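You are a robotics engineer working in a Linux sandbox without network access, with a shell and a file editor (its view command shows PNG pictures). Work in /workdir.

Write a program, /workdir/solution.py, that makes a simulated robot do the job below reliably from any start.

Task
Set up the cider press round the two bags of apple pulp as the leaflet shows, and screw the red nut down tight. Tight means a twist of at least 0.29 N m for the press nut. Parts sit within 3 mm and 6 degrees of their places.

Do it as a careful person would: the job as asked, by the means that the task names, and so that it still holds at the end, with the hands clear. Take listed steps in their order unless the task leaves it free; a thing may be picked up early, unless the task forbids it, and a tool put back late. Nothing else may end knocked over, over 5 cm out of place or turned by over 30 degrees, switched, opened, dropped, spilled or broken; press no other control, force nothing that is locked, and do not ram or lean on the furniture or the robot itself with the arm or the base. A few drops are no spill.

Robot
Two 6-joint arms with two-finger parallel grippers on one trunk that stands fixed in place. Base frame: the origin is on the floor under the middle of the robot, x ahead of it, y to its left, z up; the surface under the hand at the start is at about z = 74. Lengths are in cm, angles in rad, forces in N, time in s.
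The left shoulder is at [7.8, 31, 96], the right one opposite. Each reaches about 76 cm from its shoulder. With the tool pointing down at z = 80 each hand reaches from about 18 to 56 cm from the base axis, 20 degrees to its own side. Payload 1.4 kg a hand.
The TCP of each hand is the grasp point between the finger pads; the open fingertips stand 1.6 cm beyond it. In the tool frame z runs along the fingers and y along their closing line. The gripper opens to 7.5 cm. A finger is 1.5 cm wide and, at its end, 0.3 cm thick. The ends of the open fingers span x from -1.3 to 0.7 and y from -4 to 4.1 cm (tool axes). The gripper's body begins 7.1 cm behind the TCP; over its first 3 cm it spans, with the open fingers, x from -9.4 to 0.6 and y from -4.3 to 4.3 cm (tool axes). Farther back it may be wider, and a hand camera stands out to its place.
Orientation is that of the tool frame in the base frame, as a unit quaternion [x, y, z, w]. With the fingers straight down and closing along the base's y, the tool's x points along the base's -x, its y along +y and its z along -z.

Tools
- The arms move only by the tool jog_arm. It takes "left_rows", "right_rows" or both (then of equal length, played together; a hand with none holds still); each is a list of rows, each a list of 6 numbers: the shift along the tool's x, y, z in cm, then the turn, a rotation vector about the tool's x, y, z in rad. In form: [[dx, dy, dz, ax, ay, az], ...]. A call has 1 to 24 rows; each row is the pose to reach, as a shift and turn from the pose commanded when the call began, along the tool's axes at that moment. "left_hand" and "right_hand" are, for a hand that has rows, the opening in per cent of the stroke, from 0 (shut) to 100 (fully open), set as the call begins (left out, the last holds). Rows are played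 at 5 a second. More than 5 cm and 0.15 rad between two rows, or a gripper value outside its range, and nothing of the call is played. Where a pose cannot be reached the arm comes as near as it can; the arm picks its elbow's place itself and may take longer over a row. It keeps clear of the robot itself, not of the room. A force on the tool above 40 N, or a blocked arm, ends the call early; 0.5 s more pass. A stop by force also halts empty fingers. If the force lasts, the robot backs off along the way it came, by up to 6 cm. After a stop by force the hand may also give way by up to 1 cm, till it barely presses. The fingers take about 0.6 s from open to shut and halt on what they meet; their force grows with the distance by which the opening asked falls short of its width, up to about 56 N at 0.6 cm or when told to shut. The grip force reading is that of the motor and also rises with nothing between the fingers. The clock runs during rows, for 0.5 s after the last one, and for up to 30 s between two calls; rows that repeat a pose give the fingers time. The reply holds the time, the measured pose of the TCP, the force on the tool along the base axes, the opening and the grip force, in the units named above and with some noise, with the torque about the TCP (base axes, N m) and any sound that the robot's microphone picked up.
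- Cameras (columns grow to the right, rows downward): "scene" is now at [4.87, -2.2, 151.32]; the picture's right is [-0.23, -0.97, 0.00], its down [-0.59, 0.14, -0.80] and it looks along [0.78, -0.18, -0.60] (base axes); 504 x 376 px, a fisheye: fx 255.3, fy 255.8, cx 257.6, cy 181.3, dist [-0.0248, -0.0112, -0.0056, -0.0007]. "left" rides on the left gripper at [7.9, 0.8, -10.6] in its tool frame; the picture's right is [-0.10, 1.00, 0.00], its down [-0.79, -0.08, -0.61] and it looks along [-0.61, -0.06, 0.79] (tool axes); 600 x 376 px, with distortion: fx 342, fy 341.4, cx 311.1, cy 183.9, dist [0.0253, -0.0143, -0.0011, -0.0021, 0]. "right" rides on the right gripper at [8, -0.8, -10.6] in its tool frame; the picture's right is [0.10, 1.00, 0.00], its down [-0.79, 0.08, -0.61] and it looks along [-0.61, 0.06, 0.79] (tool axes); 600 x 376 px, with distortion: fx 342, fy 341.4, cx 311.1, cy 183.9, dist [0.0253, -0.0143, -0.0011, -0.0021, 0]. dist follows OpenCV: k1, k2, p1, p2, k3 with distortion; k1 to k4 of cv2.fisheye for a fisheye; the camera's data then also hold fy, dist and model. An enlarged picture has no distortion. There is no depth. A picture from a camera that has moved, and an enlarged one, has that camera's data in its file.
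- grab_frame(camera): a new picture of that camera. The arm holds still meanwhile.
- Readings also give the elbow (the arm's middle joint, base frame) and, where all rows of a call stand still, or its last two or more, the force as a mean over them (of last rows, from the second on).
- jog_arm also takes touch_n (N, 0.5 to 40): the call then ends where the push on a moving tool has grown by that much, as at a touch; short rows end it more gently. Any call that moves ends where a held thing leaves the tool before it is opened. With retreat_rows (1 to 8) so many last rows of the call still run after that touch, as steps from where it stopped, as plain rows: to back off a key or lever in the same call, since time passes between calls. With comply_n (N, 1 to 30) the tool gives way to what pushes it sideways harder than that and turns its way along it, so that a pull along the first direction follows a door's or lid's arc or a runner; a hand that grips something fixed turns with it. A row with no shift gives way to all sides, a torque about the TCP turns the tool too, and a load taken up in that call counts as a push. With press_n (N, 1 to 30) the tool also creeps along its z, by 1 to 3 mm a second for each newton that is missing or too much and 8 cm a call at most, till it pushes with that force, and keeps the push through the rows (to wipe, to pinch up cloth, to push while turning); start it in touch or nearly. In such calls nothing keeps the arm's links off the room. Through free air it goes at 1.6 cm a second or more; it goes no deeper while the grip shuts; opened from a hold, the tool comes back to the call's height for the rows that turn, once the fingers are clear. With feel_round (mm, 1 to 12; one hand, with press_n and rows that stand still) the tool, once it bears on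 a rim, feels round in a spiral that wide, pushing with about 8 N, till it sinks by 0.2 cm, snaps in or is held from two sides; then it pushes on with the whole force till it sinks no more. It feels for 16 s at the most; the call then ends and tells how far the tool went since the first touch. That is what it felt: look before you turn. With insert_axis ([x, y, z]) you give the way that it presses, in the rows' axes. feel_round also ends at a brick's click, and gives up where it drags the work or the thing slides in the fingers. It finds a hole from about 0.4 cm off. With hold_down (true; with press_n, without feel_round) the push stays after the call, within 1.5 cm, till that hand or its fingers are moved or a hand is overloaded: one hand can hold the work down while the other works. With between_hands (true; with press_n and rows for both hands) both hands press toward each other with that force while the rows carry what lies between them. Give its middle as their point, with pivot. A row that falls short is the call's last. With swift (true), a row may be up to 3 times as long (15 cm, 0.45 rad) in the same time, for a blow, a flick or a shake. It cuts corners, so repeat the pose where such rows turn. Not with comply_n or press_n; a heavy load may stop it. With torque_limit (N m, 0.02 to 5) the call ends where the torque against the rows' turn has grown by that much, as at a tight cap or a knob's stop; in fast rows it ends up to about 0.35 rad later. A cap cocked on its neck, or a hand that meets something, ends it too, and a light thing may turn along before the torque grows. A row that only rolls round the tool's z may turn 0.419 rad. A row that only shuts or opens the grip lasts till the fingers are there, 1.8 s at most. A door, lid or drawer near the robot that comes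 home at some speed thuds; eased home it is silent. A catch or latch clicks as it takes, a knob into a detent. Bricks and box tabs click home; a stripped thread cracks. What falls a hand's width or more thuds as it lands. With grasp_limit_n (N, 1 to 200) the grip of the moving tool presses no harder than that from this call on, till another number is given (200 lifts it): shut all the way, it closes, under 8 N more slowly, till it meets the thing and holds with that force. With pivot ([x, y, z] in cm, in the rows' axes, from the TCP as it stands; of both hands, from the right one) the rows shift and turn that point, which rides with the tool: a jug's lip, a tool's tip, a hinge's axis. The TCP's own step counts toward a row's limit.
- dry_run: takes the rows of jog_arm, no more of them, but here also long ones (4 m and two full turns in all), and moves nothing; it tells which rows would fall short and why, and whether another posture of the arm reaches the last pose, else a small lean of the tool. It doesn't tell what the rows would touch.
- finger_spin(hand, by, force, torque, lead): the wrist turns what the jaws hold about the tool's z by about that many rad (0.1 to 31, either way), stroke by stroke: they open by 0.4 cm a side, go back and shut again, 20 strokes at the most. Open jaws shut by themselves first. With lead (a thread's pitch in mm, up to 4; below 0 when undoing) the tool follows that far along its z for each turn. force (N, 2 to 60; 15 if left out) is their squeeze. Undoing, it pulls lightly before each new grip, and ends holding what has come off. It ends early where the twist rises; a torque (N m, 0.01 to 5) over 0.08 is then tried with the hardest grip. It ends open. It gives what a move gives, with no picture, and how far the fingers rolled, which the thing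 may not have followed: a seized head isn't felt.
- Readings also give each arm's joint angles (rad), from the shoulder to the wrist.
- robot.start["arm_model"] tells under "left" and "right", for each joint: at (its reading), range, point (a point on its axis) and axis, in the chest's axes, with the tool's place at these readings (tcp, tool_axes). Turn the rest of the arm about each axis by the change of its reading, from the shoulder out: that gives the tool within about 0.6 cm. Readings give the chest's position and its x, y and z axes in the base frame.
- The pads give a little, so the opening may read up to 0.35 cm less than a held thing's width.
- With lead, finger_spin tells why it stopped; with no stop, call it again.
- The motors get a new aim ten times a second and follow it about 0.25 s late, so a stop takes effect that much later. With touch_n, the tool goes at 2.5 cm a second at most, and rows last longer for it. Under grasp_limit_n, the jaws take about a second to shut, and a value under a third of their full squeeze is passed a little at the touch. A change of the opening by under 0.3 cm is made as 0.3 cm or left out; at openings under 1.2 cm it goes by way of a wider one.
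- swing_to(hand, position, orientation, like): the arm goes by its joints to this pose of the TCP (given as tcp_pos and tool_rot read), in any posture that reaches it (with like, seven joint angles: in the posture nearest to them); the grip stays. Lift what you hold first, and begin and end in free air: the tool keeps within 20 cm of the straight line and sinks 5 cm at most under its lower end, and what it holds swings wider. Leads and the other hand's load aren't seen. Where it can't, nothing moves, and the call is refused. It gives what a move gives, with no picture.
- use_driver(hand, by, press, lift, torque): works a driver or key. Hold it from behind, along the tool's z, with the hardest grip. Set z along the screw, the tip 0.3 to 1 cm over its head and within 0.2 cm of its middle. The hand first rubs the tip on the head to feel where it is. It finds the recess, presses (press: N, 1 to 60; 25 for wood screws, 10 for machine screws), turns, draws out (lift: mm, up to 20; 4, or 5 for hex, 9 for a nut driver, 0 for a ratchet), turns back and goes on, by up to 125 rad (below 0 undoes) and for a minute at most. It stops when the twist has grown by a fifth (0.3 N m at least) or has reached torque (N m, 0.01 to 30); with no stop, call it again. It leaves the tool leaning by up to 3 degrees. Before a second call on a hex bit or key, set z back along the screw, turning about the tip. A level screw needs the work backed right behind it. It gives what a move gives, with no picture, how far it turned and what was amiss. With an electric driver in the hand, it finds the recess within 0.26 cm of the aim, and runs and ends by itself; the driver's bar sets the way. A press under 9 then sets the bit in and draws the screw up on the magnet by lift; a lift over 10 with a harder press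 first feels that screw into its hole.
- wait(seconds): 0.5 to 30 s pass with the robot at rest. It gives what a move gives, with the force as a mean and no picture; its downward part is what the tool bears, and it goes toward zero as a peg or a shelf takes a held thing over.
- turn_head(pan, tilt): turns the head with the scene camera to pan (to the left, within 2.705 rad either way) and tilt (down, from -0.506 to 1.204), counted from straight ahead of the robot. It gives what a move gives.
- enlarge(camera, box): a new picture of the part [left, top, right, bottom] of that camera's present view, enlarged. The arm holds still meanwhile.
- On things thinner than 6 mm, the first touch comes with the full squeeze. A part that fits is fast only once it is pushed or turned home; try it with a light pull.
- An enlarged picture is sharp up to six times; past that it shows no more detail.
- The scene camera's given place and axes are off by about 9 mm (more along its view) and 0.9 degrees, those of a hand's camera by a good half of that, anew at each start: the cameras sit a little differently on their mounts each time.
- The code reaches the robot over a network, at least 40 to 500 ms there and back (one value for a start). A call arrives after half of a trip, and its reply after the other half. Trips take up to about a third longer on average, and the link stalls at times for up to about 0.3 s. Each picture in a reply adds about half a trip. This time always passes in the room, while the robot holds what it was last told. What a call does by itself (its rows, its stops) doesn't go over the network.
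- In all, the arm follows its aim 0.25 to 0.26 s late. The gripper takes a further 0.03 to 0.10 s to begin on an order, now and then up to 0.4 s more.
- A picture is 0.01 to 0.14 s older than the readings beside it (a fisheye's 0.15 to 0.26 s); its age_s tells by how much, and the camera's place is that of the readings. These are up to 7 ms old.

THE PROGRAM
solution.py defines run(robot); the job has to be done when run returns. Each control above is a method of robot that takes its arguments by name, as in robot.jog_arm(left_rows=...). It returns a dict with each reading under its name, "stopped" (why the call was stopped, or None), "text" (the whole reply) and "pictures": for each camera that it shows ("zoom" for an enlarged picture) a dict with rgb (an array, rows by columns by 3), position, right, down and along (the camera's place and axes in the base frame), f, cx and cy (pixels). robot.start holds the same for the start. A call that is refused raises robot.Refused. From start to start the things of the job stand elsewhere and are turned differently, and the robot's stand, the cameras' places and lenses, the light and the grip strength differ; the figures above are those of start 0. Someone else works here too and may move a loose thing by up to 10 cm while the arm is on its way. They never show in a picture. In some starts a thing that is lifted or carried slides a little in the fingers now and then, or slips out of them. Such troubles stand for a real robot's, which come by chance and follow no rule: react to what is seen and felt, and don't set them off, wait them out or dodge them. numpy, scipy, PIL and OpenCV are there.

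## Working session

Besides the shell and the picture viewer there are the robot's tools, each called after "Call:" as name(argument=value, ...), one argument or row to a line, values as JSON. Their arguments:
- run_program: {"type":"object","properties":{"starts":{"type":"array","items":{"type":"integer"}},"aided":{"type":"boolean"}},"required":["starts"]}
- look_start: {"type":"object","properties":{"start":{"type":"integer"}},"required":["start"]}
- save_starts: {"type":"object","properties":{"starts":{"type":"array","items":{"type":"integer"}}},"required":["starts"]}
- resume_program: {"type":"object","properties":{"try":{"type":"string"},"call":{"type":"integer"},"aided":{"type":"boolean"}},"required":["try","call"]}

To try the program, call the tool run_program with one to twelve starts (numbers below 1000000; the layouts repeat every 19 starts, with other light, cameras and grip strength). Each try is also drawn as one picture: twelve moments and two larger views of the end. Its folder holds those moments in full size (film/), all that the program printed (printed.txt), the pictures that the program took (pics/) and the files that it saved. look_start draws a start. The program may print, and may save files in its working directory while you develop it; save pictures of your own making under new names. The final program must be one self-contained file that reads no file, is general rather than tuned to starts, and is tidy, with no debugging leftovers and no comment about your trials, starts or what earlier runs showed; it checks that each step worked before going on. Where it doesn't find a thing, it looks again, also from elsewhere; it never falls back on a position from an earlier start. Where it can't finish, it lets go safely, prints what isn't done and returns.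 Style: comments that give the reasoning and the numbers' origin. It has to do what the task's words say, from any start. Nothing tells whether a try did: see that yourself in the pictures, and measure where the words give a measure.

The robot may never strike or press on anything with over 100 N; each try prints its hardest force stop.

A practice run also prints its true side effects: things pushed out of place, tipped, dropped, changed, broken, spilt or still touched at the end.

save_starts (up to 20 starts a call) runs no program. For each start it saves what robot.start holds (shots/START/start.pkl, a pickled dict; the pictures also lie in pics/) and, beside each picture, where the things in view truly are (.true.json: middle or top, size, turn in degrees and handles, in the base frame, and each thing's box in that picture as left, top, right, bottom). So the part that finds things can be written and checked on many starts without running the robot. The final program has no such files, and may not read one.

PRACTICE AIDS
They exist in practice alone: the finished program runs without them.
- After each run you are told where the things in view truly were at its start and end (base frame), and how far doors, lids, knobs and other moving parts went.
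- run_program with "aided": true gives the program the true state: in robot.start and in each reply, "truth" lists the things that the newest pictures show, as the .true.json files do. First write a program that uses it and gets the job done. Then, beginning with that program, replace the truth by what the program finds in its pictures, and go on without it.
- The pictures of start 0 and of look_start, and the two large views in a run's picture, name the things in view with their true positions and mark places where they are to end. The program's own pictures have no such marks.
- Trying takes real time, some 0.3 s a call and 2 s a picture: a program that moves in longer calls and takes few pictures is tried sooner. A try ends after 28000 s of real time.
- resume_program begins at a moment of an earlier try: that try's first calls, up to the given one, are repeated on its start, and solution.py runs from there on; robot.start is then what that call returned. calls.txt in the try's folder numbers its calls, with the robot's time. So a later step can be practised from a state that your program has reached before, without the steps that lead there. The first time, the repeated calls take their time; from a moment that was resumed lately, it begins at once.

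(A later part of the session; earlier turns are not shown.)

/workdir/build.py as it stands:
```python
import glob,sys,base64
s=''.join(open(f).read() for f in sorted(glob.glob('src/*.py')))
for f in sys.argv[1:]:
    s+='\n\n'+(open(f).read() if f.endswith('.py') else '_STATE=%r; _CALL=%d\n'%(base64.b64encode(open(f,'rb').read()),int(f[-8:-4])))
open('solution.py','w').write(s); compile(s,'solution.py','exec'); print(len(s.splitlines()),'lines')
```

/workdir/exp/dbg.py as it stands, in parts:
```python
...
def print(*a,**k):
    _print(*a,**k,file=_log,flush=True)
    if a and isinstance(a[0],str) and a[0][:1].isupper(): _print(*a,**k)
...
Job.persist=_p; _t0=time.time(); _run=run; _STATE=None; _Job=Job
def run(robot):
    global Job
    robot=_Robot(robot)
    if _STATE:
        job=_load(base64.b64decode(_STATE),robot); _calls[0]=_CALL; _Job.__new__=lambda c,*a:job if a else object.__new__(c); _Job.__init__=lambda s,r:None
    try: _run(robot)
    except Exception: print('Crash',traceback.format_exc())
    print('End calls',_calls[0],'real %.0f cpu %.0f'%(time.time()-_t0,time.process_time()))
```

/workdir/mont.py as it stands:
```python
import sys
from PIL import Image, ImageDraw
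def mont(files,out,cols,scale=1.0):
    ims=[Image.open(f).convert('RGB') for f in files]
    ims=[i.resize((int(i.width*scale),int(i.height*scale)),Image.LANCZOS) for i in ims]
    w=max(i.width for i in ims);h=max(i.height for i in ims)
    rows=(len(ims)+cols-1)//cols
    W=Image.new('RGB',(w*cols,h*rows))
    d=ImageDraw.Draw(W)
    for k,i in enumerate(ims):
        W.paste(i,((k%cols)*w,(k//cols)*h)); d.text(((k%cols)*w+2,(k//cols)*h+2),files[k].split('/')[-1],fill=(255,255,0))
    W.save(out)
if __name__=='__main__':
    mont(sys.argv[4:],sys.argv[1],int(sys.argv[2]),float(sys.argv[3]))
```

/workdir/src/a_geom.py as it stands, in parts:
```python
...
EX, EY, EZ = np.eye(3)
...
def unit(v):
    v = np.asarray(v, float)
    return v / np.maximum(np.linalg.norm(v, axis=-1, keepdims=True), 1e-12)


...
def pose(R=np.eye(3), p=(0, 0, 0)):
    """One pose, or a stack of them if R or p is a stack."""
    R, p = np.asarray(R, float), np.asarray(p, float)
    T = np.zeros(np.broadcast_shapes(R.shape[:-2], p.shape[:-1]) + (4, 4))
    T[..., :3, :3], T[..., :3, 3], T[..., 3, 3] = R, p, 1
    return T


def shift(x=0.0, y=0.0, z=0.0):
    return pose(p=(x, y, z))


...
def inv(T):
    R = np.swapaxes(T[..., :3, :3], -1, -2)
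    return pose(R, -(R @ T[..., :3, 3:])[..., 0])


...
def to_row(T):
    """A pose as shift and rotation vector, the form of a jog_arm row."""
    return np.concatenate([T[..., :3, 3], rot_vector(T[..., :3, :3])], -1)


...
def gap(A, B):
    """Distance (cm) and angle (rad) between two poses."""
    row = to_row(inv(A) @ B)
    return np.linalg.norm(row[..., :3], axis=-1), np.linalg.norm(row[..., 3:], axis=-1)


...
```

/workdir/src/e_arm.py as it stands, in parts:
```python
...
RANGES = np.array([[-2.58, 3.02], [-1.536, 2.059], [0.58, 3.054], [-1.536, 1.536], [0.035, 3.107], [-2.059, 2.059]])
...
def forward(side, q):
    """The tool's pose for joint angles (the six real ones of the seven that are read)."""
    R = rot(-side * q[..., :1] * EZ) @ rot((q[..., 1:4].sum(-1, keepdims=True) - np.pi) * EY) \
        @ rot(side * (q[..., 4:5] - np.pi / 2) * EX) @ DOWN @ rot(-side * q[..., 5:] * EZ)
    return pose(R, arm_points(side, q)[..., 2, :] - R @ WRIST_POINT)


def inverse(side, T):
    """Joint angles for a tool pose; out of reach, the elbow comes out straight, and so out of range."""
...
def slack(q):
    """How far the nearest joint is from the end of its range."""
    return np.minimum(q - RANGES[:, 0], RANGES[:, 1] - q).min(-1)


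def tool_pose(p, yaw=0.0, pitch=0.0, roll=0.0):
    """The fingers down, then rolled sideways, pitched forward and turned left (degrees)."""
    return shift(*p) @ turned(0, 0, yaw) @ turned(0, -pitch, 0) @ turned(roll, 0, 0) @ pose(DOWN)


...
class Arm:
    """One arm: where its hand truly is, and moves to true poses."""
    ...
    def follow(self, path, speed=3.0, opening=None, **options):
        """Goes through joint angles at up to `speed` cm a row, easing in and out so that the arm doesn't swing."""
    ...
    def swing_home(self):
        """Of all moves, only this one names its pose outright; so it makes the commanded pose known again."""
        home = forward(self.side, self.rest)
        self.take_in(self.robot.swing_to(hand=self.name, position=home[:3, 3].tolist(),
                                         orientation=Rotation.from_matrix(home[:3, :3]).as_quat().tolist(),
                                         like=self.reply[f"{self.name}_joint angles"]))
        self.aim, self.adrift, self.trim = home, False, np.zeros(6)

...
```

Call:
run_program(
  starts=[12,1,6],
)

```text
start 12: the program ran to its end; ended at 917 s after 597 calls; force stops 0; side effects: press bag is still touched; picture: runs/020_start12/film.png
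truly, at the start (base frame, cm): press pan middle [36.4, -11.0, 83.8], turned -90.0 degrees; oak stave middle [22.4, 15.4, 78.9], turned 105.0 degrees; oak stave middle [39.8, 16.8, 78.9], turned -78.0 degrees; oak stave middle [28.2, 18.9, 78.9], turned 67.0 degrees; oak stave middle [39.6, 33.2, 78.9], turned 176.0 degrees; oak stave middle [54.6, 1.2, 78.5], turned 49.0 degrees; oak stave middle [40.5, 11.9, 78.9], turned -85.0 degrees; oak stave middle [31.5, 11.0, 78.9], turned -90.0 degrees; oak stave middle [37.5, 11.0, 78.9], turned -90.0 degrees; oak stave middle [43.5, 11.0, 78.9], turned -90.0 degrees; oak stave middle [44.8, 14.9, 78.9], turned 173.0 degrees; basket hoop middle [44.3, -42.5, 75.3], turned -90.0 degrees; pulp bag middle [49.1, 28.5, 77.6], turned -144.0 degrees; half board middle [31.6, -45.2, 76.1], turned -90.0 degrees; press block middle [24.5, -31.0, 75.9], turned 0.0 degrees; pulp bag middle [26.9, 27.8, 77.6], turned 16.0 degrees
truly, at the end (base frame, cm): press pan middle [36.4, -11.0, 83.8], turned -90.0 degrees; oak stave middle [22.4, 15.4, 78.9], turned 105.0 degrees; oak stave middle [39.8, 16.8, 78.9], turned -78.0 degrees; oak stave middle [28.2, 18.9, 78.9], turned 67.0 degrees; oak stave middle [39.6, 33.2, 78.9], turned 176.0 degrees; oak stave middle [54.6, 1.2, 78.5], turned 49.0 degrees; oak stave middle [40.5, 11.9, 78.9], turned -85.0 degrees; oak stave middle [31.5, 11.0, 78.9], turned -90.0 degrees; oak stave middle [37.5, 11.0, 78.9], turned -90.0 degrees; oak stave middle [43.5, 11.0, 78.9], turned -90.0 degrees; oak stave middle [44.8, 14.9, 78.9], turned 173.0 degrees; basket hoop middle [44.3, -42.5, 75.3], turned -90.0 degrees; pulp bag middle [49.1, 28.5, 77.6], turned -144.0 degrees; half board middle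 [31.6, -45.2, 76.1], turned -90.0 degrees; press block middle [24.5, -31.0, 75.9], turned 0.0 degrees; pulp bag middle [24.8, 44.8, 101.1], turned 48.0 degrees
Trouble: the bag doesn't go down into its place
Trouble: the bag doesn't go down into its place
Trouble: the bag doesn't go down into its place
Trouble: the bag doesn't go down into its place
Trouble: the bag doesn't go down into its place
Trouble: the bag doesn't go down into its place
Trouble: the bag doesn't go down into its place
Trouble: the bag doesn't go down into its place
Not finished: the bag doesn't go down into its place
End calls 597 real 1219 cpu 101

start 1: the program ran to its end; ended at 408 s after 238 calls; force stops 0; side effects: none; picture: runs/020_start1/film.png
truly, at the start (base frame, cm): press pan middle [47.8, -0.2, 83.8], turned -89.0 degrees; oak stave middle [48.9, 32.1, 78.9], turned -158.0 degrees; oak stave middle [38.1, 27.7, 78.9], turned 122.0 degrees; oak stave middle [44.7, 27.5, 78.9], turned 109.0 degrees; oak stave middle [53.3, 27.2, 78.9], turned -92.0 degrees; oak stave middle [59.3, 27.0, 78.9], turned -92.0 degrees; oak stave middle [35.0, 20.8, 78.9], turned -92.0 degrees; oak stave middle [43.4, 18.5, 78.9], turned -104.0 degrees; oak stave middle [38.7, 22.6, 78.9], turned -133.0 degrees; oak stave middle [53.0, 20.2, 78.9], turned -92.0 degrees; oak stave middle [55.7, 22.1, 78.9], turned 85.0 degrees; basket hoop middle [54.3, -32.5, 75.3], turned -90.0 degrees; pulp bag middle [55.1, 37.1, 77.6], turned -2.0 degrees; half board middle [41.6, -35.2, 76.1], turned -90.0 degrees; press block middle [34.5, -21.0, 75.9], turned 0.0 degrees; pulp bag middle [38.5, 39.7, 77.6], turned -169.0 degrees
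truly, at the end (base frame, cm): press pan middle [47.3, -0.2, 83.8], turned -87.0 degrees; oak stave middle [48.9, 32.1, 78.9], turned -158.0 degrees; oak stave middle [38.1, 27.7, 78.9], turned 122.0 degrees; oak stave middle [44.7, 27.5, 78.9], turned 109.0 degrees; oak stave middle [53.3, 27.2, 78.9], turned -92.0 degrees; oak stave middle [59.3, 27.0, 78.9], turned -92.0 degrees; oak stave middle [35.0, 20.8, 78.9], turned -92.0 degrees; oak stave middle [43.4, 18.5, 78.9], turned -104.0 degrees; oak stave middle [38.7, 22.6, 78.9], turned -133.0 degrees; oak stave middle [53.0, 20.2, 78.9], turned -92.0 degrees; oak stave middle [55.7, 22.1, 78.9], turned 85.0 degrees; basket hoop middle [54.3, -32.5, 75.3], turned -90.0 degrees; pulp bag middle [55.1, 37.1, 77.6], turned -2.0 degrees; half board middle [41.6, -35.2, 76.1], turned -90.0 degrees; press block middle [34.5, -21.0, 75.9], turned 0.0 degrees; pulp bag middle [50.6, 0.0, 80.6], turned -86.0 degrees
Trouble: no hand can bring a bag to its place
Trouble: no hand can bring a bag to its place
Trouble: no hand can bring a bag to its place
Trouble: no hand can bring a bag to its place
Trouble: no hand can bring a bag to its place
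Trouble: no hand can bring a bag to its place
Trouble: no hand can bring a bag to its place
Trouble: no hand can bring a bag to its place
Not finished: no hand can bring a bag to its place
End calls 238 real 483 cpu 88

start 6: the program ran to its end; ended at 799 s after 414 calls; force stops 0; side effects: none; picture: runs/020_start6/film.png
truly, at the start (base frame, cm): press pan middle [42.9, 4.4, 83.8], turned -92.0 degrees; oak stave middle [31.5, 37.2, 78.9], turned 155.0 degrees; oak stave middle [42.8, 39.3, 78.9], turned -100.0 degrees; oak stave middle [41.9, 51.4, 78.5], turned -111.0 degrees; oak stave middle [38.8, 38.7, 78.9], turned 13.0 degrees; oak stave middle [52.7, 32.2, 78.9], turned -91.0 degrees; oak stave middle [28.6, 25.5, 78.9], turned -91.0 degrees; oak stave middle [34.6, 25.4, 78.9], turned -91.0 degrees; oak stave middle [40.6, 25.3, 78.9], turned -91.0 degrees; oak stave middle [44.0, 26.8, 78.9], turned -114.0 degrees; oak stave middle [63.7, 19.0, 78.5], turned 93.0 degrees; basket hoop middle [49.3, -27.5, 75.3], turned -90.0 degrees; pulp bag middle [49.7, 41.5, 77.6], turned 64.0 degrees; half board middle [36.6, -30.2, 76.1], turned -90.0 degrees; press block middle [29.5, -16.0, 75.9], turned 0.0 degrees; pulp bag middle [30.0, 44.5, 77.6], turned 169.0 degrees
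truly, at the end (base frame, cm): press pan middle [42.9, 4.4, 83.8], turned -92.0 degrees; oak stave middle [31.5, 37.2, 78.9], turned 155.0 degrees; oak stave middle [42.8, 39.3, 78.9], turned -100.0 degrees; oak stave middle [41.9, 51.4, 78.5], turned -111.0 degrees; oak stave middle [38.8, 38.7, 78.9], turned 13.0 degrees; oak stave middle [52.7, 32.2, 78.9], turned -91.0 degrees; oak stave middle [28.6, 25.5, 78.9], turned -91.0 degrees; oak stave middle [34.6, 25.4, 78.9], turned -91.0 degrees; oak stave middle [40.6, 25.3, 78.9], turned -91.0 degrees; oak stave middle [44.0, 26.8, 78.9], turned -114.0 degrees; oak stave middle [63.7, 19.0, 78.5], turned 93.0 degrees; basket hoop middle [49.3, -27.5, 75.3], turned -90.0 degrees; pulp bag middle [46.3, 4.2, 80.6], turned -93.0 degrees; half board middle [36.6, -30.2, 76.1], turned -90.0 degrees; press block middle [29.5, -16.0, 75.9], turned 0.0 degrees; pulp bag middle [29.7, 42.2, 77.6], turned 167.0 degrees
Trouble: the fingers didn't close on the bag
Trouble: the fingers didn't close on the bag
Trouble: the fingers didn't close on the bag
Trouble: the fingers didn't close on the bag
Trouble: the fingers didn't close on the bag
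Trouble: the fingers didn't close on the bag
Trouble: the fingers didn't close on the bag
Trouble: the fingers didn't close on the bag
Not finished: the fingers didn't close on the bag
End calls 414 real 764 cpu 95
```

```bash
cd /workdir && head -40 runs/020_start12/log.txt | cut -c1-220; echo; head -42 runs/020_start6/log.txt | cut -c1-220; echo; head -36 runs/020_start1/log.txt | cut -c1-220
```

```text
== state 0 prepare () real 0 cpu 1
  L1 c14 survey 20 things 33s pan [ 36.74 -10.77] -88.7 weak [('stave', array([39., 34., 79.]), np.float64(0.5))]
  L2 c18 t54 l 0.00 0.85 hand [ 1.12  1.31  0.04 -1.83  3.43 -3.76]
  L3 c21 t59 l 0.00 0.83 hand [-0.03 -0.07  0.02 -0.39  0.13 -0.01]
  L4 c24 t66 l 0.00 0.82 hand [-0.29 -0.05 -0.1  -0.08  0.14 -0.08]
  L5 c29 t81 r 0.00 0.87 hand [-0.26 -0.18 -0.26  1.7  -1.98 -1.22]
  L6 c32 t86 r 0.00 0.81 hand [-0.57 -0.11  0.18 -0.04  0.39 -0.08]
  L7 c35 t92 r 0.00 0.87 hand [ 0.04  0.02  0.11  0.88  0.2  -0.27]
== state 35 fill bag real 130 cpu 37
plan bag left 0.5 [26.62 27.96 77.65] -> [22.3   0.63 77.25] False
  L8 c39 t110 l 1.00 0.84 hand [-0.59 -0.23 -0.14  0.17 -0.62  0.02] bag [-0.06  0.1   0.18 -0.    0.    0.31] [0.12 0.1  0.14]
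  L9 c41 t113 l 0.99 0.87 hand [-0.02 -0.03 -0.02 -0.02 -0.04 -0.02] bag [-0.    0.   -0.04  0.01  0.05  0.05] [0.09 0.08 0.12]
   gripped 4.80 of 4.85 lean 12 [-0.03  0.   -0.03  0.    0.37  0.  ]
  L10 c55 t140 l 0.93 0.91 hand [-0.04 -0.04  0.11  0.02  0.07  0.03] bag [0.22 0.04 0.08 0.68 0.27 0.12] [0.03 0.02 0.04]
  L11 c62 t147 l 0.92 0.90 hand [-0.01  0.01  0.03 -0.03  0.04 -0.  ] bag [ 0.02  0.    0.01  0.16  0.31 -0.14] [0.02 0.02 0.04]
   lower -> 3.95 (end -0.70 entry -inf) [-0.03 -0.01 -3.95 -0.73  0.21 -0.15] [ 0.6  0.  -4.3]
  L12 c78 t168 l 0.95 0.86 hand [ 0.    0.05 -0.01 -0.06 -0.01 -0.03] bag [ 0.01  0.    0.01  0.1   0.01 -0.09] [0.02 0.02 0.04]
   lower -> 4.49 (end -0.70 entry -inf) [-0.06  0.01 -4.49 -0.56  0.36 -0.07] [ 0.5  0.3 -2.7]
  L13 c94 t188 l 0.94 0.84 hand [-0.   -0.    0.   -0.06  0.01  0.02] bag [ 0.    0.    0.01 -0.02  0.03 -0.04] [0.02 0.02 0.04]
   lower -> 4.47 (end -0.70 entry -inf) [ 0.01 -0.02 -4.47 -0.59  0.37  0.07] [-0.1  0.  -3.4]
Trouble: the bag doesn't go down into its place
  L14 c116 survey 20 things 4s pan [ 36.74 -10.78] -88.7 weak [('stave', array([39., 34., 79.]), np.float64(0.5))]
plan bag left 0.1 [ 23.98  44.97 101.24] -> [22.3   0.63 77.25] False
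  L15 c125 t241 l 0.90 0.86 hand [ 0.08  0.09  0.08  0.03  0.07 -0.14] bag [-0.    0.   -0.01 -0.    0.14  0.06] [0.02 0.02 0.04]
  L16 c132 t250 l 0.92 0.87 hand [-0.01  0.02 -0.   -0.03 -0.   -0.03] bag [ 0.   -0.   -0.   -0.01 -0.08 -0.02] [0.02 0.02 0.04]
   lower -> 4.61 (end -0.70 entry -inf) [ 0.01 -0.07 -4.61 -0.52  0.19 -0.31] [ 0.  -0.7 -2.2]
  L17 c148 t269 l 0.96 0.88 hand [-0.02 -0.01 -0.02 -0.07 -0.    0.05] bag [ 0.   -0.    0.01  0.02 -0.07 -0.03] [0.02 0.02 0.04]
   lower -> 4.75 (end -0.70 entry -inf) [ 0.02  0.09 -4.75 -0.45  0.24 -0.06] [ 0.2  0.8 -3.4]
  L18 c164 t288 l 0.91 0.87 hand [-0.02 -0.03  0.01 -0.03  0.01  0.03] bag [-0.    0.   -0.   -0.01  0.03 -0.02] [0.02 0.02 0.04]
   lower -> 4.62 (end -0.70 entry -inf) [-0.03  0.01 -4.62 -0.48  0.25 -0.17] [-0.8  0.  -3.9]
Trouble: the bag doesn't go down into its place
  L19 c186 survey 20 things 3s pan [ 36.73 -10.78] -88.7 weak [('stave', array([39., 34., 79.]), np.float64(0.5))]
plan bag left 0.1 [ 24.17  45.22 101.26] -> [22.3   0.63 77.25] False
  L20 c195 t341 l 0.87 0.86 hand [ 0.02  0.06  0.06  0.03  0.08 -0.09] bag [ 0.   -0.   -0.   -0.03  0.21  0.03] [0.02 0.02 0.04]
  L21 c202 t349 l 0.96 0.86 hand [ 0.02  0.03 -0.   -0.03 -0.01 -0.06] bag [ 0.    0.    0.01 -0.   -0.11 -0.04] [0.02 0.02 0.04]
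   lower -> 4.80 (end -0.70 entry -inf) [-0.02  0.15 -4.8  -0.06  0.42 -0.17] [-0.3 -0.5 -1.7]
  L22 c218 t369 l 0.92 0.89 hand [-0.06 -0.05 -0.01 -0.04 -0.02  0.05] bag [-0.   -0.   -0.01  0.03 -0.05  0.04] [0.02 0.02 0.04]
   lower -> 4.90 (end -0.70 entry -inf) [ 0.03  0.16 -4.9  -0.22  0.4  -0.16] [-0.2 -1.3 -2.9]
  L23 c234 t388 l 0.92 0.86 hand [-0.01 -0.01 -0.01 -0.03 -0.02  0.01] bag [ 0.    0.    0.01 -0.03  0.01  0.01] [0.02 0.02 0.04]
   lower -> 4.91 (end -0.70 entry -inf) [ 0.05  0.08 -4.91 -0.38  0.37 -0.08] [ 0.  -1.3 -3.1]

== state 0 prepare () real 0 cpu 1
  L1 c14 survey 20 things 30s pan [42.68  4.19] -92.5 weak [('bag', array([30., 45., 78.]), np.float64(0.62))]
  L2 c17 t53 l 0.00 0.86 hand [ 0.26  0.23 -0.17 -1.09  0.51  2.74]
  L3 c20 t58 l 0.00 0.89 hand [-0.16 -0.24  0.09 -0.11 -0.02 -0.03]
  L4 c23 t65 l 0.00 0.88 hand [-0.19 -0.09 -0.03  0.03  0.22 -0.01]
  L5 c28 t79 r 0.00 0.83 hand [ 0.51 -0.37 -0.2   1.79  0.8  -1.39]
  L6 c31 t84 r 0.00 0.75 hand [ 0.05 -0.09 -0.01 -0.01 -0.64 -0.07]
  L7 c34 t91 r 0.00 0.85 hand [ 0.09  0.16  0.07  0.29 -0.22  0.17]
== state 34 fill bag real 121 cpu 34
plan bag left 0.5 [49.73 41.32 77.65] -> [27.97 15.41 77.25] False
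  L8 c39 t112 l 0.96 0.90 hand [ 0.11 -0.19 -0.04  0.1   0.17 -0.11] bag [ 0.   -0.05  0.04  0.02  0.01 -0.4 ] [0.13 0.1  0.12]
  L9 c41 t116 l 0.89 0.77 hand [ 0.08 -0.12 -0.03  0.03  0.06 -0.  ] bag [ 0.02  0.05  0.06 -0.02 -0.01  0.16] [0.09 0.08 0.09]
   gripped 4.82 of 4.85 lean 12 [ 0.13  0.    0.04  0.   -0.06  0.  ]
  L10 c56 t144 l 0.80 0.93 hand [ 0.09 -0.05  0.06 -0.17  0.13  0.03] bag [-0.09  0.03 -0.01  0.11  0.87 -0.36] [0.03 0.02 0.04]
  L11 c59 t148 l 0.79 0.92 hand [-0.01  0.03  0.02 -0.04 -0.02 -0.03] bag [-0.   -0.   -0.    0.05  0.04 -0.06] [0.02 0.02 0.03]
   lower -> 0.07 (end -0.70 entry -inf) [-0.01  0.04 -0.07 -0.26  0.36 -0.13] [0.  0.7 4. ]
  L12 c76 t172 l 0.94 0.89 hand [ 0.06  0.01 -0.03 -0.02  0.01 -0.02] bag [-0.02  0.02  0.03  0.11  0.24  0.04] [0.1  0.05 0.08]
   rests [-0.02  0.02  0.03  0.11  0.24  0.04]
plan bag left 3.2 [27.95 15.4  77.28] -> [46.09  4.08 80.55] True
  L13 c81 t188 l 0.98 0.93 hand [ 0.09  0.02  0.12  0.13  0.05 -0.05] bag [ 0.15 -0.01  0.01 -0.03  0.05 -0.23] [0.08 0.05 0.07]
  L14 c83 t191 l 0.91 0.92 hand [-0.1   0.01 -0.03 -0.02  0.02  0.11] bag [ 0.01  0.    0.01  0.21 -0.33  0.13] [0.07 0.06 0.07]
   gripped 4.54 of 4.30 lean 12 [ 0.01  0.   -0.    0.    0.21  0.  ]
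  L15 c96 t224 l 0.94 0.80 hand [-0.16 -0.04  0.03  0.2  -0.14 -0.1 ] bag [-0.05 -0.07  0.06  0.55 -0.78  0.22] [0.03 0.06 0.04]
  L16 c98 t227 l 0.84 0.79 hand [-0.04  0.01  0.01  0.06  0.04  0.01] bag [-0.03  0.01 -0.01  0.23  0.06  0.07] [0.03 0.07 0.04]
   lower -> 0.03 (end -0.10 entry -inf) [-0.02  0.09 -0.02  0.26  0.49  0.14] [-5.1  2.   0.1]
  L17 c121 t259 l 0.91 0.88 hand [ 0.08  0.01  0.01 -0.09  0.06  0.01] bag [ 0.08 -0.02  0.07 -0.17 -0.03 -1.07] [0.05 0.03 0.09]
   rests [ 0.08 -0.02  0.07 -0.17 -0.03 -1.06]
  placed bag 0.11 cm 1.1 deg
== state 121 fill bag real 302 cpu 49
plan bag left 6.8 [30.09 44.53 77.65] -> [39.29  4.38 80.55] True
  L18 c133 survey 20 things 6s pan [42.68  4.19] -92.4 weak [('bag', array([30., 45., 78.]), np.float64(0.62))]
plan bag left 6.8 [30.08 44.53 77.65] -> [39.29  4.34 80.55] True
  L19 c137 t292 l 0.98 0.84 hand [ 0.01  0.02  0.03 -0.    0.   -0.01] bag [ 0.15  0.03  0.04  0.    0.01 -0.02] [0.12 0.17 0.16]
  L20 c144 t300 l 0.96 0.73 hand [-0.02 -0.02 -0.01  0.04  0.04 -0.04] bag [-0.03  0.06 -0.01  0.    0.01 -0.22] [0.09 0.13 0.14]
Trouble: the fingers didn't close on the bag
  L21 c166 survey 20 things 2s pan [42.68  4.19] -92.4 weak []
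plan bag left 7.8 [29.95 44.47 77.68] -> [39.29  4.34 80.55] True
  L22 c175 t354 l 1.00 0.83 hand [ 0.01  0.02  0.02  0.01  0.03 -0.01] bag [ 0.05 -0.04  0.02  0.03 -0.    0.16] [0.11 0.15 0.14]
  L23 c182 t365 l 0.98 0.77 hand [-0.02 -0.02 -0.    0.03  0.01 -0.01] bag [-0.02  0.04  0.    0.04  0.02 -0.1 ] [0.09 0.13 0.13]
Trouble: the fingers didn't close on the bag
  L24 c205 survey 20 things 2s pan [42.68  4.19] -92.4 weak []
plan bag left 8.8 [29.92 44.48 77.7 ] -> [39.29  4.34 80.55] True

== state 0 prepare () real 0 cpu 1
  L1 c14 survey 20 things 31s pan [49.21 -0.2 ] -88.6 weak [('stave', array([50., 32., 79.]), np.float64(0.49))]
  L2 c17 t52 l 0.00 0.85 hand [-0.5   0.93  0.2   0.93  0.74 -2.46]
  L3 c20 t57 l 0.00 0.89 hand [-0.05 -0.18  0.18 -0.08 -0.16 -0.15]
  L4 c23 t64 l 0.00 0.90 hand [-0.28 -0.07 -0.11 -0.04  0.34 -0.13]
  L5 c28 t78 r 0.00 0.87 hand [-0.6  -1.22  0.55  1.73  0.98 -0.87]
  L6 c31 t83 r 0.00 0.87 hand [-0.53  0.17 -0.22 -0.46  0.01  0.3 ]
  L7 c34 t90 r 0.00 0.91 hand [-0.01  0.12  0.18  0.17  0.32 -0.11]
  L8 c41 t111 l 0.83 0.95 hand [ 0.04  0.09 -0.01  0.08  0.09 -0.12] pan [ 0.03 -0.05 -0.   -0.    0.   -0.04] [0.12 0.11 0.  ]
  L9 c43 t114 l 0.85 0.88 hand [ 0.06  0.01  0.15  0.16  0.17 -0.11] pan [ 0.11  0.02 -0.   -0.    0.   -0.01] [0.1  0.09 0.  ]
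   gripped 0.35 of 0.34 lean 1 [ 0.01  0.    0.04 -0.    0.29 -0.  ]
  L10 c65 survey 20 things 3s pan [48.67 -0.19] -86.8 weak []
== state 65 fill bag real 180 cpu 40
plan bag left 0.4 [39.8  39.75 77.65] -> [35.82 11.59 77.25] False
  L11 c69 t165 l 0.95 0.94 hand [-0.16 -0.18 -0.09  0.41 -0.02 -0.12] bag [-0.09 -0.06  0.06 -0.   -0.02  1.77] [0.13 0.1  0.13]
  L12 c71 t168 l 0.96 0.85 hand [-0.02 -0.07 -0.01 -0.02 -0.03  0.01] bag [ 0.03 -0.03  0.01  0.02 -0.02 -0.04] [0.1  0.08 0.1 ]
   gripped 4.80 of 4.85 lean 0 [-0.09  0.    0.01  0.    0.29  0.  ]
  L13 c83 t195 l 0.89 0.88 hand [ 0.05  0.03  0.03  0.06 -0.06 -0.05] bag [-0.05  0.02  0.23 -0.47  0.05  0.17] [0.02 0.02 0.04]
  L14 c87 t200 l 0.91 0.85 hand [-0.07  0.03  0.01  0.03  0.    0.06] bag [ 0.01 -0.    0.03 -0.09 -0.18  0.1 ] [0.02 0.02 0.04]
   lower -> -0.03 (end -0.70 entry -inf) [-0.    0.13  0.03  0.09  0.09 -0.  ] [-1.3  0.2  2.5]
  L15 c107 t228 l 0.96 0.93 hand [ 0.04  0.    0.    0.02 -0.04  0.03] bag [-0.06  0.01 -0.01  0.02 -0.3   0.08] [0.09 0.08 0.07]
   rests [-0.06  0.01 -0.01  0.02 -0.3   0.07]
plan bag left 4.1 [35.76 11.56 77.24] -> [52.06  0.09 80.55] True
  L16 c111 t236 l 0.96 0.94 hand [ 0.06  0.05 -0.   -0.09 -0.01 -0.1 ] bag [-0.04  0.02  0.05 -0.23 -0.21 -0.2 ] [0.11 0.1  0.08]
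  L17 c114 t240 l 0.98 0.83 hand [-0.09 -0.03 -0.05 -0.04 -0.02  0.05] bag [ 0.06 -0.01  0.02 -0.05 -0.07  0.17] [0.09 0.09 0.08]
   gripped 4.58 of 4.30 lean 25 [0.   0.   0.08 0.   0.46 0.  ]
  L18 c126 t272 l 0.96 0.84 hand [-0.09 -0.08 -0.02  0.25 -0.18  0.07] bag [-0.14 -0.1   0.11  0.78 -1.29  0.28] [0.05 0.06 0.05]
  L19 c128 t275 l 0.94 0.80 hand [-0.03 -0.03  0.05  0.15  0.04 -0.02] bag [-0.01  0.01 -0.01  0.22 -0.64  0.19] [0.05 0.08 0.05]
   lower -> 2.37 (end -0.10 entry -inf) [-0.14  0.13 -2.37 -0.1   0.56 -0.07] [ 1.8 -1.5 -2.2]
   wiggle True [ 0.02  0.31 -1.72]
   lower -> 1.67 (end -0.10 entry inf) [ 0.03  0.27 -1.67 -0.27  0.42  0.2 ] [-1.8  0.6 -2. ]
  L20 c141 t302 l 0.96 0.79 hand [ 0.03  0.09  0.07  0.01  0.1  -0.04] bag [-0.    0.02 -0.    0.36 -1.05  0.06] [0.05 0.11 0.05]
   lower -> 0.33 (end -0.10 entry -inf) [-0.09  0.25 -0.33  0.42  0.44 -0.28] [ 4.2 -0.9 -1. ]
  L21 c163 t335 l 0.85 0.93 hand [ 0.06  0.   -0.01  0.02 -0.1  -0.02] bag [-0.01 -0.06  0.03 -0.04 -0.01  0.52] [0.05 0.04 0.1 ]
   rests [-0.01 -0.06  0.03 -0.04 -0.01  0.52]
  placed bag 0.06 cm 0.5 deg
```

```bash
cd /workdir && ls runs/020_start12 | tr '\n' ' ' | cut -c1-600; echo; sed -n 50,80p runs/020_start12/calls.txt | cut -c1-250; python3 mont.py pics/m.png 2 0.8 runs/020_start12/L011.jpg runs/020_start6/L020.jpg runs/020_start1/L019.jpg runs/020_start6/L023.jpg
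```

```text
L001.jpg L002.jpg L003.jpg L004.jpg L005.jpg L006.jpg L007.jpg L008.jpg L009.jpg L010.jpg L011.jpg L012.jpg L013.jpg L014.jpg L015.jpg L016.jpg L017.jpg L018.jpg L019.jpg L020.jpg L021.jpg L022.jpg L023.jpg L024.jpg L025.jpg L026.jpg L027.jpg L028.jpg L029.jpg L030.jpg L031.jpg L032.jpg L033.jpg L034.jpg L035.jpg L036.jpg L037.jpg L038.jpg L039.jpg L040.jpg L041.jpg L042.jpg L043.jpg L044.jpg L045.jpg L046.jpg L047.jpg L048.jpg calls.txt film film.png log.txt pics printed.txt solution.py state0000.bin state0035.bin 

50 134.3 s jog_arm
51 135.6 s jog_arm
52 136.8 s jog_arm
53 138.2 s jog_arm
54 139.5 s jog_arm
55 139.8 s grab_frame
56 141.6 s jog_arm
57 142.6 s jog_arm
58 143.7 s jog_arm
59 144.7 s jog_arm
60 145.7 s jog_arm
61 146.8 s jog_arm
62 147.1 s grab_frame
63 148.7 s jog_arm
64 149.9 s jog_arm
65 151.2 s jog_arm
66 152.4 s jog_arm
67 153.6 s jog_arm
68 154.7 s jog_arm
69 155.7 s jog_arm
70 156.7 s jog_arm
71 159.0 s jog_arm
72 161.4 s jog_arm
73 162.7 s jog_arm
74 163.9 s jog_arm
75 165.2 s jog_arm
76 166.4 s jog_arm
77 167.6 s jog_arm
78 168.0 s grab_frame
79 169.5 s jog_arm
80 170.8 s jog_arm
```

View /workdir/pics/m.png

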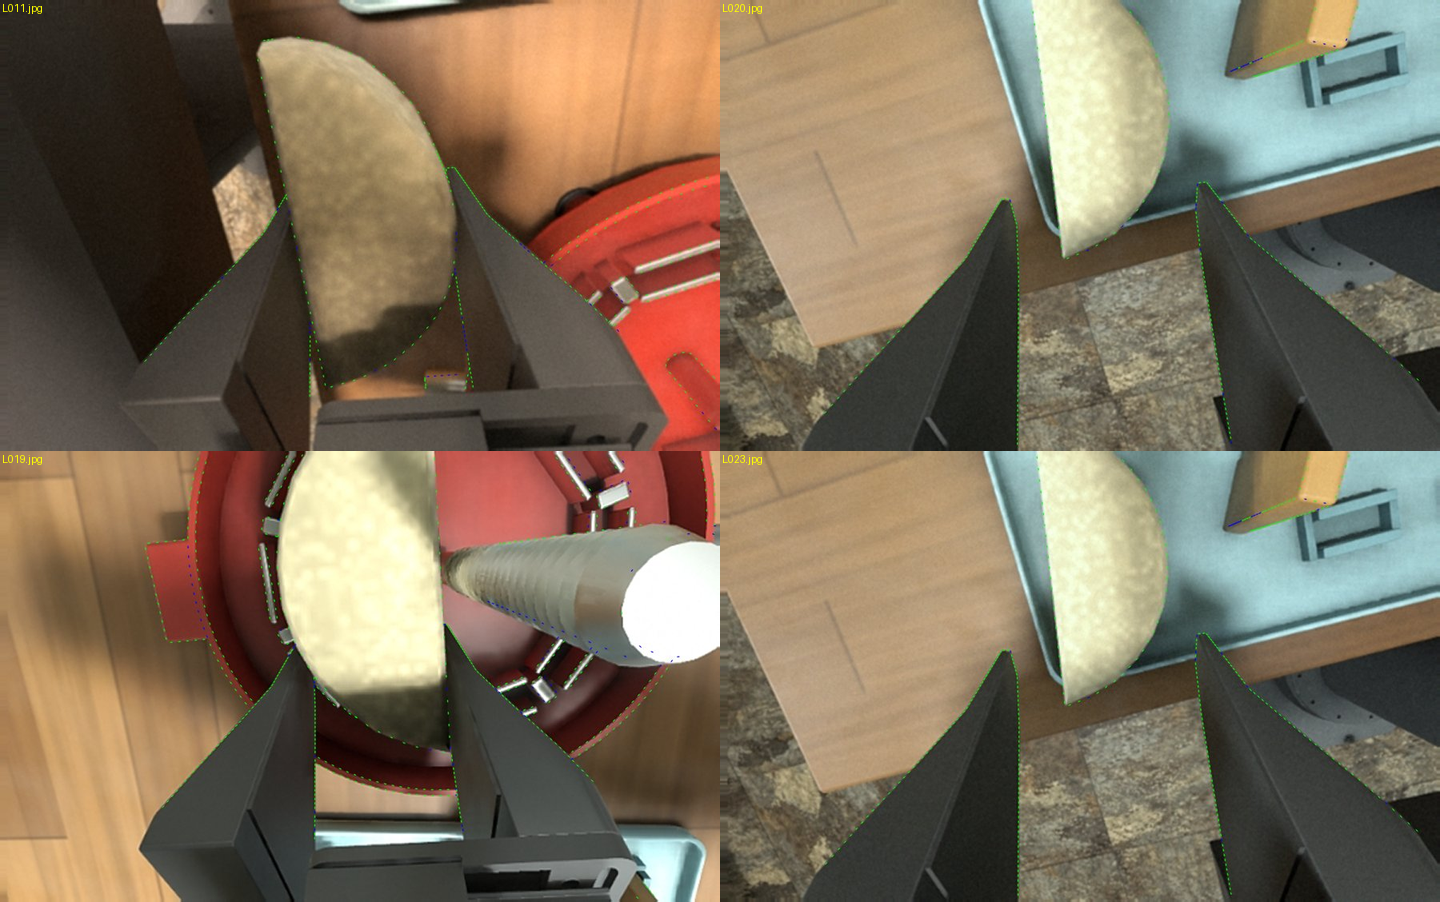

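View /workdir/runs/020_start12/film.png

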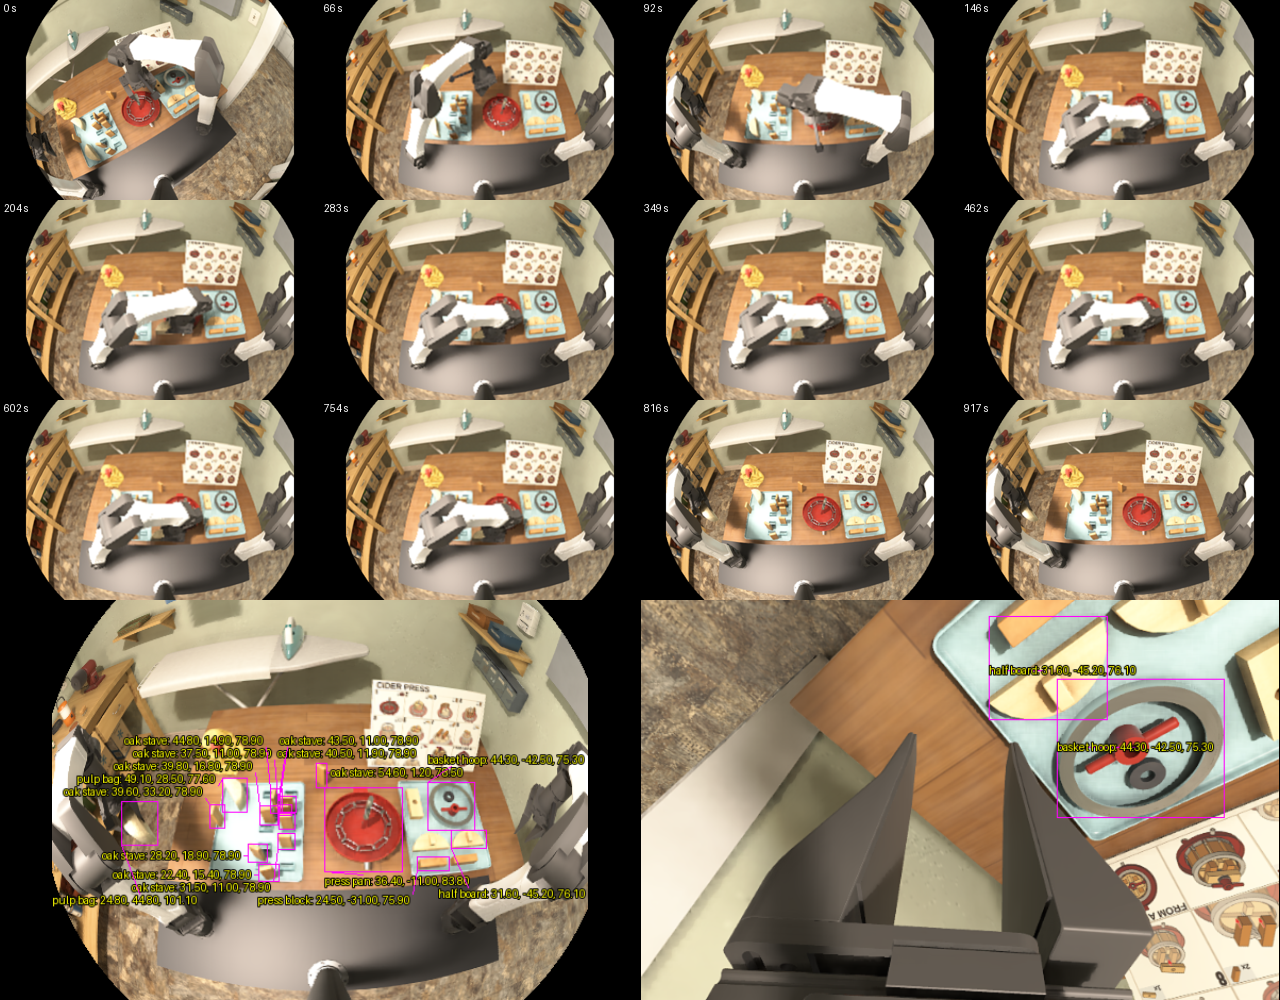

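```bash
cd /workdir && cat > exp/dry.py <<'E'
np.set_printoptions(precision=2,suppress=True,linewidth=190)
def run(robot):
    r=robot.start; T=pose(Rotation.from_quat(r['left_tool_rot']).as_matrix(),r['left_tcp_pos'])
    print(T[:3],r['left_joint angles'],inverse(1,T))
    for d in (-EZ,unit(T[:3,2]-EZ)):
        rows=[to_row(inv(T)@shift(*(d*k))@T).tolist() for k in (0.5,1,2,4)]
        print(robot.dry_run(left_rows=rows)['text'])
    r=robot.jog_arm(left_rows=rows[:3]); print(r['text'][:900])
E
sed -i 's/^def run(robot):/def run(robot):/' exp/dry.py; python3 build.py exp/dry.py
```

```text
2169 lines
```

Call:
resume_program(
  try="020_start12",
  call=61,
)

```text
start 12: the program ran to its end; ended at 149 s after 3 calls; force stops 0; side effects: press bag is still touched; picture: runs/021_start12/film.png
truly, at the start (base frame, cm): press pan middle [36.4, -11.0, 83.8], turned -90.0 degrees; oak stave middle [22.4, 15.4, 78.9], turned 105.0 degrees; oak stave middle [39.8, 16.8, 78.9], turned -78.0 degrees; oak stave middle [28.2, 18.9, 78.9], turned 67.0 degrees; oak stave middle [39.6, 33.2, 78.9], turned 176.0 degrees; oak stave middle [54.6, 1.2, 78.5], turned 49.0 degrees; oak stave middle [40.5, 11.9, 78.9], turned -85.0 degrees; oak stave middle [31.5, 11.0, 78.9], turned -90.0 degrees; oak stave middle [37.5, 11.0, 78.9], turned -90.0 degrees; oak stave middle [43.5, 11.0, 78.9], turned -90.0 degrees; oak stave middle [44.8, 14.9, 78.9], turned 173.0 degrees; basket hoop middle [44.3, -42.5, 75.3], turned -90.0 degrees; pulp bag middle [49.1, 28.5, 77.6], turned -144.0 degrees; half board middle [31.6, -45.2, 76.1], turned -90.0 degrees; press block middle [24.5, -31.0, 75.9], turned 0.0 degrees; pulp bag middle [26.9, 27.8, 77.6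], turned 16.0 degrees
truly, at the end (base frame, cm): press pan middle [36.4, -11.0, 83.8], turned -90.0 degrees; oak stave middle [22.4, 15.4, 78.9], turned 105.0 degrees; oak stave middle [39.8, 16.8, 78.9], turned -78.0 degrees; oak stave middle [28.2, 18.9, 78.9], turned 67.0 degrees; oak stave middle [39.6, 33.2, 78.9], turned 176.0 degrees; oak stave middle [54.6, 1.2, 78.5], turned 49.0 degrees; oak stave middle [40.5, 11.9, 78.9], turned -85.0 degrees; oak stave middle [37.5, 11.0, 78.9], turned -90.0 degrees; oak stave middle [43.5, 11.0, 78.9], turned -90.0 degrees; oak stave middle [44.8, 14.9, 78.9], turned 173.0 degrees; basket hoop middle [44.3, -42.5, 75.3], turned -90.0 degrees; pulp bag middle [49.1, 28.5, 77.6], turned -144.0 degrees; half board middle [31.6, -45.2, 76.1], turned -90.0 degrees; press block middle [24.5, -31.0, 75.9], turned 0.0 degrees; pulp bag middle [22.2, 0.3, 80.0], turned -91.0 degrees; half board middle [31.6, -31.8, 76.1], turned -90.0 degrees
[[ 0.07  1.   -0.   21.34]
 [ 0.99 -0.07  0.14 -0.6 ]
 [ 0.14 -0.01 -0.99 81.59]] [1.185, 0.691, 0.0, 1.597, 0.988, 1.62, -0.449] [ 1.19  0.69  1.6   0.99  1.62 -0.45]
left hand would fall short: row 1, 2, 3, 4 (row 1: the arm would meet the robot's body; short by 0.4 cm and 0.0 rad; no clear posture reaches the last pose from here; it does with the tool turned by [0.017, 0.262, 0.035] rad about the base axes)
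left hand would fall short: row 1, 2, 3, 4 (row 1: the arm would meet the robot's body; short by 0.4 cm and 0.0 rad; no clear posture reaches the last pose from here; it does with the tool turned by [0.017, 0.262, 0.035] rad about the base axes)
clock: 148.5
left_tcp_pos: [21.36, -0.54, 81.51]
left_tool_rot: [0.729, 0.681, 0.047, -0.055]
left_force: [-0.9, 2.0, -2.0]
left_moment: [-0.03, 0.03, 0.01]
left_gripper_width: 4.8
left_gripper_force: 21.1
left_joint angles: [1.185, 0.693, 0.0, 1.6, 0.984, 1.62, -0.45]
left_elbow: [13.08, 12.5, 116.31]
left hand out of reach, approached as far as the arm can: row 1 (row 1: the arm would meet the robot's body; short by 0.5 cm and 0.0 rad)
right_tcp_pos: [22.1, -47.12, 99.94]
right_tool_rot: [0.383, 0.924, -0.002, -0.001]
right_force: [0.1, -0.1, 0.2]
right_moment: [-0.02, -0.01, -0.01]
right_gripper_width: 3.52
right_gripper_force: 0.1
right_joint angles: [-0.808, 0.026, 0.0, 1.721, 1.393, 1.574, -0.023]
right_elbow: [7.89, -32.01, 122.41]
left joints allow a turn about the tool's z of: [0.0, -2.618]
chest position: [0.01, -0.0, 96.03]
chest axes: [[1.0, 0.0, 0.0], [0.0, 1.0, 0.0], [0.0,
```

Call:
resume_program(
  try="020_start6",
  call=143,
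)

```text
start 6: the program ran to its end; ended at 302 s after 3 calls; force stops 0; side effects: none; picture: runs/022_start6/film.png
truly, at the start (base frame, cm): press pan middle [42.9, 4.4, 83.8], turned -92.0 degrees; oak stave middle [31.5, 37.2, 78.9], turned 155.0 degrees; oak stave middle [42.8, 39.3, 78.9], turned -100.0 degrees; oak stave middle [41.9, 51.4, 78.5], turned -111.0 degrees; oak stave middle [38.8, 38.7, 78.9], turned 13.0 degrees; oak stave middle [52.7, 32.2, 78.9], turned -91.0 degrees; oak stave middle [28.6, 25.5, 78.9], turned -91.0 degrees; oak stave middle [34.6, 25.4, 78.9], turned -91.0 degrees; oak stave middle [40.6, 25.3, 78.9], turned -91.0 degrees; oak stave middle [44.0, 26.8, 78.9], turned -114.0 degrees; oak stave middle [63.7, 19.0, 78.5], turned 93.0 degrees; basket hoop middle [49.3, -27.5, 75.3], turned -90.0 degrees; pulp bag middle [49.7, 41.5, 77.6], turned 64.0 degrees; half board middle [36.6, -30.2, 76.1], turned -90.0 degrees; press block middle [29.5, -16.0, 75.9], turned 0.0 degrees; pulp bag middle [30.0, 44.5, 77.6], turned 169.0 degrees
truly, at the end (base frame, cm): press pan middle [42.9, 4.4, 83.8], turned -92.0 degrees; oak stave middle [31.5, 37.2, 78.9], turned 155.0 degrees; oak stave middle [42.8, 39.3, 78.9], turned -100.0 degrees; oak stave middle [41.9, 51.4, 78.5], turned -111.0 degrees; oak stave middle [38.8, 38.7, 78.9], turned 13.0 degrees; oak stave middle [52.7, 32.2, 78.9], turned -91.0 degrees; oak stave middle [28.6, 25.5, 78.9], turned -91.0 degrees; oak stave middle [34.6, 25.4, 78.9], turned -91.0 degrees; oak stave middle [40.6, 25.3, 78.9], turned -91.0 degrees; oak stave middle [44.0, 26.8, 78.9], turned -114.0 degrees; oak stave middle [63.7, 19.0, 78.5], turned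 93.0 degrees; basket hoop middle [49.3, -27.5, 75.3], turned -90.0 degrees; pulp bag middle [46.3, 4.2, 80.6], turned -93.0 degrees; half board middle [36.6, -30.2, 76.1], turned -90.0 degrees; press block middle [29.5, -16.0, 75.9], turned 0.0 degrees; pulp bag middle [30.0, 44.5, 77.6], turned 169.0 degrees
[[ 0.9  -0.16  0.42 26.6 ]
 [-0.14 -0.99 -0.08 46.18]
 [ 0.42  0.01 -0.91 85.22]] [-1.079, -0.056, 0.0, 2.587, 0.469, 1.154, 1.937] [-1.08 -0.05  2.59  0.47  1.15  1.94]
left hand would fall short: row 1, 2, 3, 4 (row 1: the arm would meet the robot's body; short by 0.4 cm and 0.0 rad; no clear posture reaches the last pose from here; it does with the tool turned by [-0.192, -0.157, -0.07] rad about the base axes)
left hand would fall short: row 1, 2, 3, 4 (row 1: the arm would meet the robot's body; short by 0.4 cm and 0.0 rad; no clear posture reaches the last pose from here; it does with the tool turned by [-0.192, -0.157, -0.07] rad about the base axes)
clock: 301.7
left_tcp_pos: [26.6, 46.18, 85.23]
left_tool_rot: [0.973, -0.076, 0.216, 0.024]
left_force: [-0.9, -0.7, 0.0]
left_moment: [-0.01, -0.01, 0.01]
left_gripper_width: 5.83
left_gripper_force: 0.1
left_joint angles: [-1.079, -0.056, 0.0, 2.587, 0.469, 1.154, 1.937]
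left_elbow: [6.2, 30.41, 122.39]
left hand out of reach, approached as far as the arm can: row 1 (row 1: the arm would meet the robot's body; short by 0.5 cm and 0.0 rad)
right_tcp_pos: [22.03, -47.08, 99.95]
right_tool_rot: [0.383, 0.924, -0.002, 0.001]
right_force: [0.2, 0.6, 0.3]
right_moment: [-0.06, 0.0, -0.02]
right_gripper_width: 3.46
right_gripper_force: 0.1
right_joint angles: [-0.81, 0.021, 0.0, 1.726, 1.391, 1.574, -0.024]
right_elbow: [7.82, -31.91, 122.4]
left joints allow a turn about the tool's z of: [4.189, 0.0]
chest position: [0.0, 0.01, 96.0]
chest axes: [[1.0, 0.0, 0.0], [0.0, 1.0, 0.0], [0.0, 0.0,
```

```bash
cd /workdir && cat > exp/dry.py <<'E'
import pickle,re
np.set_printoptions(precision=2,suppress=True,linewidth=190)
def run(robot):
    rng=np.random.default_rng(int(abs(robot.start['left_tcp_pos'][0])*1000)+int(robot.start['pictures']['scene']['rgb'].sum())); out=[]
    arms=[Arm(robot,n) for n in ('left','right')]
    for a in arms: a.follow([a.rest]); a.swing_home()
    while len(out)<450:
        a=arms[rng.integers(2)]; s=a.side; wild=rng.random()<0.3
        if wild:
            q1=rng.uniform(RANGES[:,0],RANGES[:,1]); q1[0]=rng.uniform(-1,1.3); T=forward(s,q1)
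            if not(T[0,3]>25 and 77<T[2,3]<115 and T[2,2]<-0.2): continue
            q2=q1.copy(); q2[2:]=rng.uniform(RANGES[2:,0],RANGES[2:,1]); path=forward(s,np.linspace(q1,q2,17)[1:])
            if gap(path[-1],T)[1]>2.5: continue
        else:
            T=tool_pose((rng.uniform(24,42),s*rng.uniform(-12,58),rng.uniform(76,104)),rng.uniform(-180,180),rng.normal()*20,rng.normal()*20); q1=inverse(s,T)
            th=rng.uniform(0,1.4); d=unit([-np.cos(th),rng.normal()*0.3,-np.sin(th)]); path=np.array([shift(*(d*k))@T for k in np.arange(1,17)*1.5])
        if slack(q1)<0.05: continue
        ok=np.cumprod(slack(inverse(s,path))>0.01).sum()
        if ok<4: continue
        rows=np.r_[forward(s,np.linspace(a.rest,q1,7)[1:]),path[:ok]]
        try: t=robot.dry_run(**{a.name+'_rows':to_row(inv(a.aim)@rows).tolist()})['text']
        except robot.Refused as e: continue
        out.append((s,wild,rows,t))
    pickle.dump(out,open('dry.pkl','wb'))
E
python3 build.py exp/dry.py
```

```text
2185 lines
```

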